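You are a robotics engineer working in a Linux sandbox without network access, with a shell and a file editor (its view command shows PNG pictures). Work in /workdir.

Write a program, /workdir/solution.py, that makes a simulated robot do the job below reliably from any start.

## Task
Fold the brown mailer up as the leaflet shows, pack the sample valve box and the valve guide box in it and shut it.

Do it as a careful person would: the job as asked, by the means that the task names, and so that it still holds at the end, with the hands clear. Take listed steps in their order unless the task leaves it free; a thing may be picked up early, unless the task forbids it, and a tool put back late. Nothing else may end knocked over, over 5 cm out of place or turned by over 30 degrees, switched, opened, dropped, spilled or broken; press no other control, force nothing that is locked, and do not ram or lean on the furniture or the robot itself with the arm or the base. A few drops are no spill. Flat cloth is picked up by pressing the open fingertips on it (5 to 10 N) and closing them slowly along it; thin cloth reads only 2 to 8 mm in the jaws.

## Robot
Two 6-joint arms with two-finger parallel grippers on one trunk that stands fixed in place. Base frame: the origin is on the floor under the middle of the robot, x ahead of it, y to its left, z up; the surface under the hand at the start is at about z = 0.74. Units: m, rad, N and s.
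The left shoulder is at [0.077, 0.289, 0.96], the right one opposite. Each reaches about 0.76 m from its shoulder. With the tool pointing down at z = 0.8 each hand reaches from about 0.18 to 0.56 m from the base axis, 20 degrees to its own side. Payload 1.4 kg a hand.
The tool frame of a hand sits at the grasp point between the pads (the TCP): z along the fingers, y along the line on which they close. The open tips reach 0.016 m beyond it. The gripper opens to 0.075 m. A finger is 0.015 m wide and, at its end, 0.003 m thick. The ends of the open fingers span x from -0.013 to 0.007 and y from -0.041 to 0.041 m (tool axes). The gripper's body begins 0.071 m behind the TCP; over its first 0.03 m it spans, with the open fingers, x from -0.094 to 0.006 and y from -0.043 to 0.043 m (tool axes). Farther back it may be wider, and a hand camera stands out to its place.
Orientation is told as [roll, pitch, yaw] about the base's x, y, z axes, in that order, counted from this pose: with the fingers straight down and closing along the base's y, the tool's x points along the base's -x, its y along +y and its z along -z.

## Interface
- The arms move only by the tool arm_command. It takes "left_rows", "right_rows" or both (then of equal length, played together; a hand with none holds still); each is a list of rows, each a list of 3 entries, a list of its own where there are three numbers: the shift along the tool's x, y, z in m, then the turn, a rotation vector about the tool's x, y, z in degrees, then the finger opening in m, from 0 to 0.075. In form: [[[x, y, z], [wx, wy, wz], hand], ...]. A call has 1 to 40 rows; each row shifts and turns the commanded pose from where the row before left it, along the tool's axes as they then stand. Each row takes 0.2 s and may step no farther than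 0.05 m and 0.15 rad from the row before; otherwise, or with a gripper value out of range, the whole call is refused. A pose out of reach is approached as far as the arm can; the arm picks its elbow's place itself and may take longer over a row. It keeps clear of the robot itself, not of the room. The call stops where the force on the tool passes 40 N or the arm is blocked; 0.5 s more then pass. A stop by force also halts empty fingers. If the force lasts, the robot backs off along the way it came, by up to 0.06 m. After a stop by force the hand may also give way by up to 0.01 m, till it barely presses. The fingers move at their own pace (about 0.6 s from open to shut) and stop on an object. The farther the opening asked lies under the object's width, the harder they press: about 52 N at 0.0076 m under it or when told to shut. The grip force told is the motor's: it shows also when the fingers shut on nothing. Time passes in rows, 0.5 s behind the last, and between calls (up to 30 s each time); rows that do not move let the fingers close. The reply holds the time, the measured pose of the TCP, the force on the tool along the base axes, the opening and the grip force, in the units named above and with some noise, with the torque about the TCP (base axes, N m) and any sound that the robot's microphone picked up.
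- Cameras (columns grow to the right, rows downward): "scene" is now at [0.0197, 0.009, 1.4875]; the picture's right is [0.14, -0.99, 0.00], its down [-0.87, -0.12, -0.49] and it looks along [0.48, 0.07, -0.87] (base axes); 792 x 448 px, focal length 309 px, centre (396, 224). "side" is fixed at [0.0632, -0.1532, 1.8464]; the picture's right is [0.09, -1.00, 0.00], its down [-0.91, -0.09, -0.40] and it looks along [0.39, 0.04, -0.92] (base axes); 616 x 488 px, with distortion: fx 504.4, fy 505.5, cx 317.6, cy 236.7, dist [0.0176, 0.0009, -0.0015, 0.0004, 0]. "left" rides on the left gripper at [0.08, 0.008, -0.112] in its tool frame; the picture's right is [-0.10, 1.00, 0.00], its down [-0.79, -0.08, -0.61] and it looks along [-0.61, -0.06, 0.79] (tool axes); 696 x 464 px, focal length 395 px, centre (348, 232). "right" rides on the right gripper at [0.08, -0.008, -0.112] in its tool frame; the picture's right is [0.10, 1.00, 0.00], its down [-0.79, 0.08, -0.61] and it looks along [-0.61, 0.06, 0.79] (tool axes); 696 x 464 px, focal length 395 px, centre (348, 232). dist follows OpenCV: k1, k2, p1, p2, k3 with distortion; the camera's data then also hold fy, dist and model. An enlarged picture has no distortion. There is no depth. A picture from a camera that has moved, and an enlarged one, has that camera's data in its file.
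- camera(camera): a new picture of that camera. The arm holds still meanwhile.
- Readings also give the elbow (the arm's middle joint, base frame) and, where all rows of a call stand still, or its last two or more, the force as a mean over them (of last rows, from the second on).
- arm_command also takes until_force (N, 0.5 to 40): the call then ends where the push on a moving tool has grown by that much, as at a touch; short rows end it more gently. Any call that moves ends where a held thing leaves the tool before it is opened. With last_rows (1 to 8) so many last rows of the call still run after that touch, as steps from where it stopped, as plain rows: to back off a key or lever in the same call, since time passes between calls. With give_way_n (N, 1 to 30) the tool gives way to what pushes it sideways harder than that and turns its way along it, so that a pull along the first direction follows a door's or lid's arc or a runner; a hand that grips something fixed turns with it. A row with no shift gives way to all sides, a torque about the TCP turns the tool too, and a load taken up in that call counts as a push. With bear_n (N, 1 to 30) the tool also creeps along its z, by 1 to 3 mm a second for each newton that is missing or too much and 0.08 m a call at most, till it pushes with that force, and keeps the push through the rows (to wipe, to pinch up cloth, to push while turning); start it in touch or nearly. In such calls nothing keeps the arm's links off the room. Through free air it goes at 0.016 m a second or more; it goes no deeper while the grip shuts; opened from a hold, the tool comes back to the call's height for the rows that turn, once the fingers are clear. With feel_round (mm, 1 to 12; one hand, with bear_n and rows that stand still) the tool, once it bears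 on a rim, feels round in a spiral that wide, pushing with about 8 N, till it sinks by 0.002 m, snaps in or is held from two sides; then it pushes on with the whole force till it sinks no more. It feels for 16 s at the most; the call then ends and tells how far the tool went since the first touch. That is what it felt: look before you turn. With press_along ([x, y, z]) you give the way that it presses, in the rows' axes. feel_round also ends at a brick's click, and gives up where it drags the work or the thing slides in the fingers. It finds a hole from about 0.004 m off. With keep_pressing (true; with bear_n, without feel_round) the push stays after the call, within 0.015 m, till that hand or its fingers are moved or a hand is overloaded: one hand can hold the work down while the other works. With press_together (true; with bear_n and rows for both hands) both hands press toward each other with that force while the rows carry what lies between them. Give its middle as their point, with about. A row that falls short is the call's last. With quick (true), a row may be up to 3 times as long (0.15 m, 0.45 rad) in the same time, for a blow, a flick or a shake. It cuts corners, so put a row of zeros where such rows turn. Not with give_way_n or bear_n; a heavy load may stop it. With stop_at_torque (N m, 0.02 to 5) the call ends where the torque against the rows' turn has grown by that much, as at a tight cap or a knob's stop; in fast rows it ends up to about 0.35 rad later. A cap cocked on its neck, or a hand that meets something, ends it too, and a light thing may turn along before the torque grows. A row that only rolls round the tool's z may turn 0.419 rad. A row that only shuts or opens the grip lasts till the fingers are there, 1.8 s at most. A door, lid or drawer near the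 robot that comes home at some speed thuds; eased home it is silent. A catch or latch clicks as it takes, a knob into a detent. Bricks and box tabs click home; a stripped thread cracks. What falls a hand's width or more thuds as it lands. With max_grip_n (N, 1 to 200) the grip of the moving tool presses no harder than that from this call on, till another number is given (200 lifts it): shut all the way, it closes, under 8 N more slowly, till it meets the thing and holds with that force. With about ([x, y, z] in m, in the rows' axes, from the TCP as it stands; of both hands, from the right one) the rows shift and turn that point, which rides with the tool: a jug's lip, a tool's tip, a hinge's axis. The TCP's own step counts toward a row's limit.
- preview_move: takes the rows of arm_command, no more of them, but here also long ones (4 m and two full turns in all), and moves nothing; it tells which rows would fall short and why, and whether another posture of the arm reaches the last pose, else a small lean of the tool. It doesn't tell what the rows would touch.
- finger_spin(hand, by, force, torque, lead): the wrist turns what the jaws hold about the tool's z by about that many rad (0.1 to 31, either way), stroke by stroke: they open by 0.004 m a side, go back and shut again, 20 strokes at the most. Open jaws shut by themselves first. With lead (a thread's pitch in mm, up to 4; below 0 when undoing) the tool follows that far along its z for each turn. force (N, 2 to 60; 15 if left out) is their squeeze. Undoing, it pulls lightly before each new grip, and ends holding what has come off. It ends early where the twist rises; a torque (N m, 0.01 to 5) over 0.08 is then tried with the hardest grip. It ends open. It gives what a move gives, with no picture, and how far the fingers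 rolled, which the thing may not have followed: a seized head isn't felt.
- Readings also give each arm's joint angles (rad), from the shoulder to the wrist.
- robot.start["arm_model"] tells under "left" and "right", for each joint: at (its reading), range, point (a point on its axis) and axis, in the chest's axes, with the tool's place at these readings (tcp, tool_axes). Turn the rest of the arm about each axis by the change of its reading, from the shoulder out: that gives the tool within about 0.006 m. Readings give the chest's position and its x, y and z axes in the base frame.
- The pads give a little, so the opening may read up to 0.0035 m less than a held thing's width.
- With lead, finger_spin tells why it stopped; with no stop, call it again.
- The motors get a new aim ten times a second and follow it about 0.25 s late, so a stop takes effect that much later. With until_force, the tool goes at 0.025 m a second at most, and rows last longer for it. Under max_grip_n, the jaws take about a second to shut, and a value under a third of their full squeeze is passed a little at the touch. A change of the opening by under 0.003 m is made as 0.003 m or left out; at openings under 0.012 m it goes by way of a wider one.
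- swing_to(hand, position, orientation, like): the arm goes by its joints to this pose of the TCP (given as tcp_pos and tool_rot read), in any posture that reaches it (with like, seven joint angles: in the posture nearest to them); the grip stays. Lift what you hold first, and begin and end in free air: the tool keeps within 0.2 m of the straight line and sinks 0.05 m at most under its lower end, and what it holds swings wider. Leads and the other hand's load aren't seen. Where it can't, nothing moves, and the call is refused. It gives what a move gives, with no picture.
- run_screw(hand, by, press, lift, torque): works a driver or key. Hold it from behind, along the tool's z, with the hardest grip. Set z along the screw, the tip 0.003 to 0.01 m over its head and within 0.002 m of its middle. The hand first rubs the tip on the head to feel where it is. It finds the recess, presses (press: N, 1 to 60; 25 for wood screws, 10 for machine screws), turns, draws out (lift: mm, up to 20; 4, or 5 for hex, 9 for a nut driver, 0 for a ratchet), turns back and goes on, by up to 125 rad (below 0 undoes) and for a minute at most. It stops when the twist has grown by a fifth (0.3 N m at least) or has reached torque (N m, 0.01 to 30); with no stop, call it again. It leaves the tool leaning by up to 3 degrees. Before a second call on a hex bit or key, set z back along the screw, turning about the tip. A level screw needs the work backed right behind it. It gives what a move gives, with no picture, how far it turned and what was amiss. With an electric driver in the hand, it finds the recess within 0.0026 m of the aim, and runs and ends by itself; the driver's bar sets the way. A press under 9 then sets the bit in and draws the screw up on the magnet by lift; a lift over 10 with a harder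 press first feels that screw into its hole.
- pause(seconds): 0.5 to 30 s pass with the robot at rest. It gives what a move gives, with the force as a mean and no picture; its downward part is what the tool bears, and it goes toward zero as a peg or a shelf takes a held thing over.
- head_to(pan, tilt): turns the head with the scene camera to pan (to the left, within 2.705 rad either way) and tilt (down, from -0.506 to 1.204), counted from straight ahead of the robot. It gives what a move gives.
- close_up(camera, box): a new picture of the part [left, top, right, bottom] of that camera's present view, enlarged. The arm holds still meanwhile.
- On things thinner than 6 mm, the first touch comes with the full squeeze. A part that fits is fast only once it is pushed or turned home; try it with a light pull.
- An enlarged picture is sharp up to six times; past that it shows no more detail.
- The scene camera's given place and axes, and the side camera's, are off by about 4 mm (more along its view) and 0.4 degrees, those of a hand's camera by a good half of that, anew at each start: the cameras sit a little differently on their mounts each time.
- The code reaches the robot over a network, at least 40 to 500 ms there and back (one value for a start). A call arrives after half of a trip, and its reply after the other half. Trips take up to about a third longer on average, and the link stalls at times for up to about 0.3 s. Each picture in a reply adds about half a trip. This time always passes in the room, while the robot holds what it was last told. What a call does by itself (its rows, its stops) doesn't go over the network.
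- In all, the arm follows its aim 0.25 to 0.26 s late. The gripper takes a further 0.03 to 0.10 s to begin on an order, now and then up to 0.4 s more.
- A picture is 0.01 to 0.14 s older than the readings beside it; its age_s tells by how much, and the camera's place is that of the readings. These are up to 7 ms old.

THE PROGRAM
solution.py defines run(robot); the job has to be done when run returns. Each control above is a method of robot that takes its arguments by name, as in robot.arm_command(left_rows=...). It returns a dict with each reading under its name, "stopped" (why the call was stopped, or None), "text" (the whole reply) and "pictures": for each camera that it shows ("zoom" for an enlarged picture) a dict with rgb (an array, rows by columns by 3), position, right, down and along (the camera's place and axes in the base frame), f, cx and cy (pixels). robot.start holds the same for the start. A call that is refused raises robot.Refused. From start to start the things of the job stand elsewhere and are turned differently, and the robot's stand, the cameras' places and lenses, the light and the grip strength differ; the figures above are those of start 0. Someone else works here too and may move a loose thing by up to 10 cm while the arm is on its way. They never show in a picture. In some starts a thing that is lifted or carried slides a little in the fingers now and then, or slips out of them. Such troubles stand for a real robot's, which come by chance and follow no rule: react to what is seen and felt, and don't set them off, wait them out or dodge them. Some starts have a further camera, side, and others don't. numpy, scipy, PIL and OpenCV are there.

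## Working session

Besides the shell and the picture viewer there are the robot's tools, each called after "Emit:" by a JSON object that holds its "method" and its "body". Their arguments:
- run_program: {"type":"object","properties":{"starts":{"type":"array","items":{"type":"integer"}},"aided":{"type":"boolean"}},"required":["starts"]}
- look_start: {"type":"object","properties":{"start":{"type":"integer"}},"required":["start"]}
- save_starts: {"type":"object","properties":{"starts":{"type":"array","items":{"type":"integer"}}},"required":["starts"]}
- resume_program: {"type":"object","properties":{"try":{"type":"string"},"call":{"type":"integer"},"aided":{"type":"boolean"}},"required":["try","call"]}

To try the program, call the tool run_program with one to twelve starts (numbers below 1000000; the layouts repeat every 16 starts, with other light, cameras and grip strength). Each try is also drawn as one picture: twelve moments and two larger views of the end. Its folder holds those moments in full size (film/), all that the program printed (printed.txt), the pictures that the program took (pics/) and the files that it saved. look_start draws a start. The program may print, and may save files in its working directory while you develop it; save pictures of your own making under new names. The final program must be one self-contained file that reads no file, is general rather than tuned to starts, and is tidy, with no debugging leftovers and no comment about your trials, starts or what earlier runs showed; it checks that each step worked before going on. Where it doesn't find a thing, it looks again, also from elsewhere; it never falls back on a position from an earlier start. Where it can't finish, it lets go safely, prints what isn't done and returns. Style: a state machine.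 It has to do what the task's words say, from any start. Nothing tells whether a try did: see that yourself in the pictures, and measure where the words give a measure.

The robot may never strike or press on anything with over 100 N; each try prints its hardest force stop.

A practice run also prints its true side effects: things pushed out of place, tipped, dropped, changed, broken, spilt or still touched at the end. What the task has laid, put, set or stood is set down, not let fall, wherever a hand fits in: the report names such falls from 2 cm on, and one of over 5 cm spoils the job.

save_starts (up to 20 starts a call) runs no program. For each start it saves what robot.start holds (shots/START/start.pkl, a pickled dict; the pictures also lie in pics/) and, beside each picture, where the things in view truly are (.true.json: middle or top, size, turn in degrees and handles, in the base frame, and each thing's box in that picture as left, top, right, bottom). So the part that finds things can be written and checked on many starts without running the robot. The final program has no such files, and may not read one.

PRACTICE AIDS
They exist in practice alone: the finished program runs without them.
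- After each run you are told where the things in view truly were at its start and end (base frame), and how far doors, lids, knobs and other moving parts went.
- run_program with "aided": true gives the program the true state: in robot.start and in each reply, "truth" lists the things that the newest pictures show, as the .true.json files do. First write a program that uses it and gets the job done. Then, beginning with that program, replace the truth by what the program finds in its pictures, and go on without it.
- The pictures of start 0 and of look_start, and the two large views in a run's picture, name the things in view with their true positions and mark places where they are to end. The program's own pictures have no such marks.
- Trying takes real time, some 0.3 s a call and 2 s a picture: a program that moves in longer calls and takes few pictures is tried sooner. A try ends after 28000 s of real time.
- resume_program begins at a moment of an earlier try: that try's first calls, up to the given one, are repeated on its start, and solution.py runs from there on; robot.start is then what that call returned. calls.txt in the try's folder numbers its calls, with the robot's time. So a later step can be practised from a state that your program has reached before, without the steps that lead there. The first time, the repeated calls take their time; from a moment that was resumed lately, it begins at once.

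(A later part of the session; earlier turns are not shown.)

View /tmp/a.png

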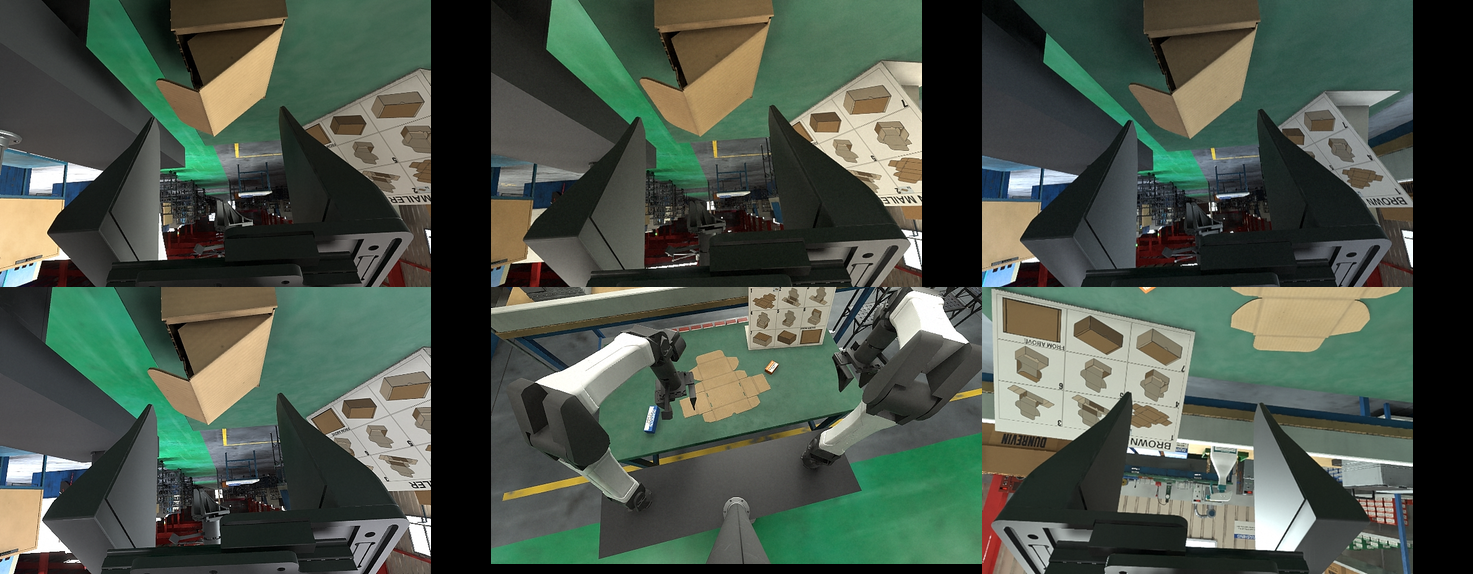

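```bash
cd /workdir && ls && wc -l core.py vis.py eyes.py job.py machine.py final.py dev.py
```

```text
L.py
cal_all.pkl
core.py
dev.py
dev_old.py
e.py
errors.pkl
exp.py
exp1.py
exp_full.py
eyes.py
fake.py
fake_old.py
final.py
final_064.py
geo.py
job.py
job_ctx6.py
job_ctx7.py
job_ctx8.py
job_old.py
kin.py
last.sh
lib0.py
lu.py
lv.py
machine.py
mk.sh
mont.py
pics
reach.py
rect.py
rs.sh
rt.py
runs
shots
sm.sh
solution.py
start0
sub.py
t1.py
t10.py
t11.py
t12.py
t13.py
t14.py
t15.py
t2.py
t3.py
t4.py
t5.py
t6.py
t7.py
t8.py
t9.py
tail.py
v.sh
vb.py
vis.py
vis_old.py
vt.py
   489 core.py
   342 vis.py
   159 eyes.py
   504 job.py
   212 machine.py
  1706 final.py
   105 dev.py
  3517 total
```

```bash
cd /workdir && cat core.py
```

```text
import itertools
import re
from collections import Counter, namedtuple
from contextlib import suppress
from functools import partial

import cv2
import numpy as np
from scipy.optimize import least_squares, minimize
from scipy.spatial.transform import Rotation

inv = np.linalg.inv
norm = np.linalg.norm
rad = np.radians

# ---------------------------------------------------------------- geometry


def unit(v):
    v = np.array(v, float)
    return v / norm(v)


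def pose(p, R=np.eye(3)):
    T = np.eye(4)
    T[:3, :3], T[:3, 3] = R, p
    return T


def turn(v):
    """Rotation matrix of a rotation vector."""
    return cv2.Rodrigues(np.array(v, float))[0]


def turn_of(R):
    return Rotation.from_matrix(R).as_rotvec()


def Rx(a):
    c, s = np.cos(a), np.sin(a)
    return np.array([[1, 0, 0], [0, c, -s], [0, s, c]])


def Ry(a):
    c, s = np.cos(a), np.sin(a)
    return np.array([[c, 0, s], [0, 1, 0], [-s, 0, c]])


def Rz(a):
    c, s = np.cos(a), np.sin(a)
    return np.array([[c, -s, 0], [s, c, 0], [0, 0, 1]])


def twist(x):
    return pose(x[:3], turn(x[3:]))


def twist_of(T):
    return np.r_[T[:3, 3], turn_of(T[:3, :3])]


def apply(T, X):
    return np.asarray(X) @ T[:3, :3].T + T[:3, 3]


def between(A, B, u):
    return pose(A[:3, 3] + (B[:3, 3] - A[:3, 3]) * u, A[:3, :3] @ turn(turn_of(A[:3, :3].T @ B[:3, :3]) * u))


def stride(A, B, length, angle):
    """How many steps of this length or angle lie between two poses."""
    step = twist_of(inv(A) @ B)
    return max(norm(step[:3]) / length, norm(step[3:]) / angle)


def on_table(x):
    return pose([x[0], x[1], TABLE], Rz(x[2]))


def flat_of(M):
    return np.array([M[0, 3], M[1, 3], np.arctan2(M[1, 0], M[0, 0])])


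# ---------------------------------------------------------------- the arms

TABLE = 0.74
SIDE = {'left': 1.0, 'right': -1.0}
DOWN = np.diag([-1.0, 1.0, -1.0])
LIMITS = np.array([[-2.583, -1.536, 0.035, -1.536, 0.035, -2.059], [3.019, 2.059, 3.054, 1.536, 3.107, 2.059]])
UPPER, FORE, FORE_BEND, WRIST = 0.264, np.hypot(0.245, 0.06), np.arctan2(0.06, 0.245), 0.074
HAND = np.array([0.044, 0.0, 0.1663])
TIP = 0.015
FLEX = np.array([0, 0.7, 1.8, 6.2, 4.7, 0]) / 1000      # rad for each N m of weight
PLAY = np.array([2.7, 0.8, 0.3, 0.6, 1.2, 0.7]) / 1000  # backlash, rad
LAG = np.array([4.3, 13.3, 9.0, 10.5, 9.5, 8.0]) / 1000  # how far friction holds a joint behind its aim
STIFF = np.array([75, 75, 75, 10, 10, 10])              # N m for each rad between a joint and its aim
BEYOND = 0.125                                          # how far beyond what it pushes the tool may be aimed


def links(s, q):
    """Joint places, the two axes across the wrist, and the tool pose of the arm on side s."""
    R = Rz(-s * q[0])
    p0 = np.array([0.06, 0.3 * s, 0.96])
    p1 = p0 + R @ [0.02, 0, 0]
    R = R @ Ry(q[1])
    p2 = p1 + R @ [0, 0, UPPER]
    R = R @ Ry(q[2] - np.pi / 2)
    p3 = p2 + R @ [0.245, 0, 0.06]
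    R = R @ Ry(q[3] - np.pi / 2)
    p4 = p3 - R[:, 2] * WRIST
    tool = R @ Rx(s * (q[4] - np.pi / 2)) @ Rz(s * q[5]) @ DOWN
    return [p0, p1, p2, p3, p4], R, pose(p4 + tool @ HAND, tool)


def forward(s, q):
    return links(s, q)[2]


def inverse(s, T):
    """Joint angles for a tool pose; None where it is too far."""
    W = T[:3, 3] - T[:3, :3] @ HAND - [0.06, 0.3 * s, 0.96]
    heading = np.arctan2(W[1], W[0])
    R = Rz(-heading) @ T[:3, :3] @ DOWN
    a, b, c = np.arctan2(R[0, 2], R[2, 2]), -np.arcsin(np.clip(R[1, 2], -1, 1)), np.arctan2(R[1, 0], R[1, 1])
    r, z = np.hypot(W[0], W[1]) - 0.02 + WRIST * np.sin(a), W[2] + WRIST * np.cos(a)
    cos = (r * r + z * z - UPPER ** 2 - FORE ** 2) / (2 * UPPER * FORE)
    if abs(cos) > 1:
        return None
    bend = np.arccos(cos)
    q2 = np.arctan2(r, z) - np.arctan2(FORE * np.sin(bend), UPPER + FORE * cos)
    q3 = bend + FORE_BEND
    return np.array([-s * heading, q2, q3, (a - q2 - q3) % (2 * np.pi) - np.pi, np.pi / 2 + s * b, s * c])


def slack(q):
    return -1.0 if q is None else min((q - LIMITS[0]).min(), (LIMITS[1] - q).min())


def sag(s, q):
    """How far the arm's weight bends each joint beyond its motor."""
    p, R, T = links(s, q)
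    centres = np.array([(p[1] + p[2]) / 2, (p[2] + p[3]) / 2, (p[3] + p[4]) / 2, p[4] + T[:3, 2] * 0.02,
                        p[4] + T[:3, :3] @ [0.005, 0, 0.075]])
    weights = np.array([1.3, 1.0, 0.45, 0.4, 0.7]) * 9.81
    torque = np.zeros(6)
    for j, axis in zip(range(1, 5), (R[:, 1], R[:, 1], R[:, 1], s * R[:, 0])):
        lever = weights[j - 1:] @ (centres[j - 1:] - p[j])
        torque[j] = lever[0] * axis[1] - lever[1] * axis[0]
    return FLEX * torque


def yielding(s, q, wrench):
    """How far beyond q the motors must aim for the tool to push with this force and torque."""
    p, R, T = links(s, q)
    axes = np.array([[0, 0, -s], R[:, 1], R[:, 1], R[:, 1], s * R[:, 0], -s * T[:3, 2]])
    return np.sum(axes * (np.cross(T[:3, 3] - np.array(p + p[-1:]), wrench[:3]) + wrench[3:]), axis=1) / STIFF


def told_pose(reply, name):
    return pose(reply[name + '_tcp_pos'], Rotation.from_euler('xyz', reply[name + '_tool_rot']).as_matrix() @ DOWN)


def number_after(words, text, default):
    found = re.search(words + r' (\d+(\.\d+)?)', text)
    return float(found.group(1)) if found else default


def played(T, rows, short):
    """Where rows lead from T, if the last one falls short by so many metres."""
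    for shift, degrees, _ in rows:
        last, T = T, T @ twist(np.r_[shift, rad(degrees)])
    return between(T, last, min(1, short / (norm(shift) + 1e-6)))


class Stuck(Exception):
    """A step cannot be done."""


# A place on a hand's way: tool pose, opening, the force it exerts, the spot (x, y) of the fingertip that does, and a further torque.
Go = namedtuple('Go', 'pose grip force spot torque', defaults=(None, (0, 0, 0), (0, 0), (0, 0, 0)))


class Arm:
    """One arm: its errors (joint offsets, stand, camera mount), what it was told and where it is."""
    SPREAD = np.array([0.035] * 6 + [0.01, 0.006, 0.005, 0.008, 0.012, 0.001] + [0.002] * 3 + [0.004] * 3)

    def __init__(self, name, reply):
        self.name, self.s = name, SIDE[name]
        self.errors = np.zeros(18)
        self.way = np.zeros(6)
        self.cargo, self.holding, self.beyond = np.zeros((0, 5)), False, BEYOND
        self.read(reply)
        self.lose(reply)
        self.grip = min(0.075, self.width)
        right, down, along = [-0.0974 * self.s, 0.9952, 0], [-0.7871, -0.077 * self.s, -0.612], [-0.6091, -0.0597 * self.s, 0.7908]
        self.mount = pose([0.0795, 0.0077 * self.s, -0.1129], Rotation.from_matrix(np.column_stack([right, down, along])).as_matrix())

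    def read(self, reply):
        self.q = inverse(self.s, told_pose(reply, self.name))
        self.torque, self.width = np.array(reply[self.name + '_torque']), reply[self.name + '_grip_width']

    def lose(self, reply):
        """The commanded pose is no longer known: take the measured one for it."""
        self.told, self.aim, self.lost = told_pose(reply, self.name), self.q.copy(), True
        self.lead, self.wrench = np.zeros(6), np.zeros(6)

    def home(self):
        """A pose beside the work, out of the head camera's view of it."""
        return pose([0.27, 0.50 * self.s, 0.98], Rz(0.7 * self.s) @ DOWN)

    def stand(self, e):
        foot = np.array([0.06, 0.3 * self.s, 0.96])
        R = turn(e[9:12])
        return pose(foot + e[6:9] - R @ foot, R)

    def tool_at(self, q, way, e=None):
        e = self.errors if e is None else e
        return self.stand(e) @ forward(self.s, q + e[:6] + sag(self.s, q) - PLAY * way)

    def camera_at(self, q, way, e=None):
        e = self.errors if e is None else e
        return self.tool_at(q, way, e) @ self.mount @ twist(e[12:])

    def tool(self):
        """Where the tool truly is."""
        return self.tool_at(self.q, self.way)

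    def goal(self):
        """Where the tool was last sent."""
        return self.tool_at(self.aim, np.zeros(6))

    def joints_for(self, T):
        q = inverse(self.s, inv(self.stand(self.errors)) @ T)
        if q is None:
            return None
        q = q - self.errors[:6]
        return q - sag(self.s, q)

    def order(self, q, grip, wrench):
        """The pose to command for joint angles q, aimed ahead by what friction and the push take."""
        step = q - self.aim
        self.way = np.clip(self.way + step / 0.004, -1, 1)
        self.lead = np.clip(self.lead + 3 * step, -LAG, LAG) if abs(step).max() > 1e-6 else self.lead
        self.aim, self.wrench = q, wrench
        beyond = yielding(self.s, q, wrench)
        beyond /= max(1, stride(forward(self.s, q), forward(self.s, q + beyond), self.beyond, np.pi))
        q = q + self.lead + PLAY * self.way + beyond
        return forward(self.s, np.clip(q, LIMITS[0] + 0.012, LIMITS[1] - 0.012)), grip

    def rows(self, T, grip, parts):
        """Rows that lead the commanded pose to T."""
        rows = []
        for left in range(parts, 0, -1):
            U = between(self.told, T, 1 / left)
            step = twist_of(inv(self.told) @ U)
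            self.told, self.grip = U, self.grip + (grip - self.grip) / left
            rows.append([step[:3].tolist(), np.degrees(step[3:]).tolist(), float(np.clip(self.grip, 0, 0.075))])
        return rows


# Balls round the hand, in tool axes: centre, radius, and which finger carries it.
BALLS = np.array([[0, 0, 6, 11, 1], [0, 0, 6, 11, -1], [-12, 3, -17, 22, 1], [-12, -3, -17, 22, -1],
                  [-28, 8, -45, 36, 1], [-28, -8, -45, 36, -1], [-18, 22, -77, 34, 0], [-18, -22, -77, 34, 0],
                  [-70, 22, -75, 36, 0], [-70, -22, -75, 36, 0], [-44, 0, -120, 34, 0], [-44, 0, -166, 44, 0],
                  [40, 0, -125, 16, 0], [90, 0, -120, 28, 0]]) / [1000, 1000, 1000, 1000, 1]
STAND = [(pose([0, 0, 0.885]), [0.17, 0.44, 0.03]), (pose([-0.05, 0, 1.2]), [0.1, 0.08, 0.45])]
LEAFLET = (pose([0.68, -0.48, 0.9], Rz(-0.22)), [0.15, 0.36, 0.25])
BENCH = (pose([0.6, 0, TABLE - 0.1]), [0.6, 1.0, 0.1])


def balls(arm, q, grip):
    """Centres and radii of balls that cover the hand, what it carries, and the forearm."""
    p, R, T = links(arm.s, q + arm.errors[:6])
    parts = np.vstack([BALLS, arm.cargo])
    hand = apply(T, parts[:, :3] + np.outer(parts[:, 4], [0, grip / 2, 0]))
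    motor = [p[4] + R[:, 0] * 0.066, (p[3] + p[4]) / 2 + R[:, 0] * 0.055]
    fore = [p[3] + (p[2] - p[3]) * u for u in (0, 0.25, 0.5, 0.75, 1)]
    return apply(arm.stand(arm.errors), np.vstack([hand, motor, fore])), np.r_[parts[:, 3], 0.042, 0.038, [0.05] * 5]


def gap(centres, radii, blocks):
    """The least distance between balls and blocks (pose, half size)."""
    return min((norm(np.maximum(abs((centres - T[:3, 3]) @ T[:3, :3]) - half, 0), axis=1) - radii).min() for T, half in blocks)


def aimed(point, z, y, touch=(0, 0)):
    """The tool pose with fingers along z, closing along y, whose tip has its spot touch (x, y) at point."""
    z = unit(z)
    x = unit(np.cross(y, z))
    R = np.column_stack([x, np.cross(z, x), z])
    return pose(np.asarray(point) - R @ [touch[0], touch[1], TIP], R)


def leaning(degrees, towards):
    """The direction that is turned from straight down by so much towards a level direction."""
    return np.r_[unit(towards[:2]) * np.sin(rad(degrees)), -np.cos(rad(degrees))]


def raised(T, by):
    return pose([0, 0, by]) @ T


def backed(T, by):
    return T @ pose([0, 0, -by])


class Rig:
    """Both arms, and ways through free air."""

    def __init__(self, robot):
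        self.robot = robot
        self.arms = {name: Arm(name, robot.start) for name in SIDE}
        self.left, self.right = self.arms['left'], self.arms['right']
        self.reply = robot.start
        self.leaflet = LEAFLET
        self.clicks = 0

    def other(self, arm):
        return self.right if arm is self.left else self.left

    def obstacles(self):
        return []

    def take(self, reply):
        for arm in self.arms.values():
            arm.read(reply)
        self.reply = reply
        self.clicks += str(reply.get('heard', '')).count('click')
        return reply

    def follow(self, paths, rest=0, **options):
        """paths: for each arm equally many (joint angles, opening, wrench), one for each row."""
        marks = list(zip(*(p + p[-1:] * rest for p in paths.values())))
        rows, origin, before = {a: [] for a in paths}, [], {a: a.told for a in paths}
        for index, mark in enumerate(marks):
            orders = {a: a.order(*m) for a, m in zip(paths, mark)}
            parts = 1 + int(max(stride(a.told, T, 0.045, 0.14) for a, (T, _) in orders.items()))
            origin += [index] * parts
            for a, (T, grip) in orders.items():
                rows[a] += a.rows(T, grip, parts)
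        for k in range(0, len(origin), 40):
            reply = self.take(self.robot.arm_command(**{a.name + '_rows': r[k:k + 40] for a, r in rows.items()}, **options))
            trouble = reply['stopped'] or next((v for k, v in reply.items() if 'out of reach' in k), None)
            if not trouble:
                continue
            row = min(k + int(number_after('row', trouble, 1)), len(origin)) - 1
            holds = {a: (a.aim, a.grip, a.wrench) for a in self.arms.values() if a not in rows and a.wrench.any()}
            for arm in self.arms.values() if reply['stopped'] else rows:
                arm.lose(reply)
            for arm in rows:
                arm.grip = rows[arm][row][2]
                if not reply['stopped']:
                    arm.told = played(before[arm], rows[arm][:row + 1], number_after('short by', trouble, 0))
            # Where only the aim beyond a touch is out of bounds, the push goes on with less of it.
            overaimed = not reply['stopped'] and any(mark[2].any() for mark in marks[origin[row]]) and min(a.beyond for a in rows) > 0.06
            if not overaimed and ('left the tool' not in trouble or any(len(a.cargo) for a in rows)):
                raise Stuck('a move was cut short: %s' % trouble)
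            for arm in rows if overaimed else ():
                arm.beyond *= 0.85
            ahead = marks[min(origin[row] + 1, len(marks) - 1):]
            paths = {**dict(zip(paths, zip(*ahead))), **{a: [hold] * len(ahead) for a, hold in holds.items()}}
            return self.follow({a: [(*path[0][:2], path[0][2] * u) for u in (0.25, 0.5, 0.75)] + list(path)
                                for a, path in paths.items()}, **options)

    def move(self, plans, speed=0.1, rest=0, **options):
        """plans: for each arm a list of poses or Go; the lists are played together, leg by leg, each at its speed."""
        at = {a: (a.goal(), a.grip, a.wrench) for a in plans}
        paths = {a: [] for a in plans}
        for k in range(max(len(p) for p in plans.values())):
            to = {}
            for a, p in plans.items():
                go = p[min(k, len(p) - 1)]
                go = go if isinstance(go, Go) else Go(go)
                torque = np.cross(go.pose[:3, :3] @ [*go.spot, TIP], go.force) + go.torque
                to[a] = (go.pose, at[a][1] if go.grip is None else go.grip, np.r_[go.force, torque])
            v = speed[min(k, len(speed) - 1)] if isinstance(speed, list) else speed
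            count = 1 + int(max(max(stride(at[a][0], to[a][0], 0.2 * v, min(0.11, 1.2 * v)), norm(to[a][2] - at[a][2]) / 6) for a in plans))
            for a in plans:
                for u in np.arange(1, count + 1) / count:
                    q = a.joints_for(between(at[a][0], to[a][0], u))
                    if slack(q) < 0.015:
                        raise Stuck('the %s arm does not reach' % a.name)
                    paths[a].append((q, *(was + (now - was) * u for was, now in zip(at[a][1:], to[a][1:]))))
            at = to
        self.follow(paths, rest, **options)

    def settle(self, arms, within=0.0012, tries=3):
        """Nudge free arms until they are where they were sent."""
        for _ in range(tries):
            astray = [a for a in arms if stride(a.tool(), a.goal(), within, 12 * within) > 1]
            if not astray:
                break
            for a in astray:
                miss = a.aim + PLAY * a.way - a.q
                big = abs(miss) > 0.0015
                same = np.sign(miss) == np.sign(a.lead)
                more = np.clip(a.lead + miss, -2.5 * LAG, 2.5 * LAG)
                a.lead = np.where(big, np.where(same, more, 0.9 * LAG * np.sign(miss)), a.lead)
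                a.way = np.where(big, np.clip(a.way + miss / 0.004, -1, 1), a.way)
            self.follow({a: [(a.aim, a.grip, a.wrench)] for a in astray})

    def room(self, arm, q, grip, blocks, others):
        """How much room the arm has at these joint angles."""
        centres, radii = balls(arm, q, grip)
        apart = (norm(centres[:, None] - others[0], axis=2) - radii[:, None] - others[1]).min()
        return min(gap(centres, radii, blocks), apart - 0.01, gap(centres[:-1], radii[:-1], STAND))

    def way_to(self, arm, T, grip):
        """Joint angles, row by row, on a clear way to T; None if there is none."""
        end = arm.joints_for(T)
        if slack(end) < 0.02:
            return None
        other = self.other(arm)
        others, blocks = balls(other, other.q, other.width), [BENCH, self.leaflet] + self.obstacles()
        wide = max(grip, arm.grip)
        needs = [min(0.02, self.room(arm, q, wide, blocks, others) - 0.002) for q in (arm.aim, end)]
        ends = arm.goal()[:3, 3], T[:3, 3]

        def leg(a, b):
            count = int(np.ceil(max(abs(b - a).max() / 0.1, 1)))
            while True:
                path = [a + (b - a) * u for u in np.linspace(0, 1, count + 1)]
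                tools = [forward(arm.s, q) for q in path]
                steps = np.array([twist_of(inv(A) @ B) for A, B in zip(tools, tools[1:])])
                if norm(steps[:, :3], axis=1).max() < 0.03 and norm(steps[:, 3:], axis=1).max() < 0.105:
                    break
                count += 1 + count // 4
            for q, tool in zip(path[1:], tools[1:]):
                need = min(n + 0.2 * max(0, norm(tool[:3, 3] - p) - 0.04) for n, p in zip(needs, ends))
                if self.room(arm, q, wide, blocks, others) < min(0.02, need):
                    return None
            return path[1:]

        def escapes(U):
            near = [raised(U, 0.07), backed(U, 0.08), raised(U, 0.15), raised(backed(U, 0.08), 0.08)]
            near += [pose(Rz(a) @ [0.06, 0, 0.04]) @ U for a in np.arange(4) * np.pi / 2]
            return [q for q in map(arm.joints_for, near) if slack(q) > 0.02]

        # Two trees of clear legs grow from the ends until one can be joined to the other.
        trees, chance = [[[arm.aim]], [[end]]], np.random.default_rng(0)
        tries = [escapes(arm.goal()), escapes(T)]
        direct = leg(arm.aim, end)
        for count in range(0 if direct else 600):
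            k = count % 2
            if tries[k]:
                branch, q = trees[k][0], tries[k].pop(0)
            else:
                branch = trees[k][chance.integers(len(trees[k]))]
                pull = arm.joints_for(arm.home()) - branch[-1]
                q = branch[-1] + pull * chance.uniform(0, 1) ** 3 + chance.normal(0, chance.uniform(0.04, 0.3), 6)
            twig = slack(q) > 0.02 and q[2] > FORE_BEND + 0.12 and leg(branch[-1], q)
            if twig:
                trees[k].append(branch + twig)
                for facing in sorted(trees[1 - k], key=lambda b: norm(b[-1] - q))[:2]:
                    out, back = (trees[k][-1], facing) if k == 0 else (facing, trees[k][-1])
                    bridge = leg(out[-1], back[-1])
                    if bridge:
                        return out[1:] + bridge + back[-2::-1]
        return direct

    def travel(self, arm, T, grip=None):
        """Go to T through free air."""
        grip = arm.grip if grip is None else grip
        path = self.way_to(arm, T, grip)
        if path is None:
            raise Stuck('the %s arm finds no clear way' % arm.name)
        self.follow({arm: [(q, grip, np.zeros(6)) for q in path]})
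        arm.beyond = BEYOND
        if arm.lost:
            self.retell(arm)

    def retell(self, arm):
        """Tell the robot the arm's pose afresh, so that rows count from a known place."""
        told = forward(arm.s, arm.aim)
        rot = Rotation.from_matrix(told[:3, :3] @ DOWN).as_euler('xyz')
        self.take(self.robot.swing_to(hand=arm.name, position=told[:3, 3].tolist(), orientation=rot.tolist(),
                                      like=[*arm.aim[:2], 0.0, *arm.aim[2:]]))
        arm.told, arm.lead, arm.lost = told, np.zeros(6), False

    def go_home(self, *arms):
        for arm in arms or (self.left, self.right):
            if norm(twist_of(inv(arm.goal()) @ arm.home())) > 0.05:
                self.travel(arm, arm.home())

    def pause(self, seconds):
        self.take(self.robot.pause(seconds=seconds))

    def picture(self, name):
        return self.robot.camera(camera=name)['pictures'][name]
```

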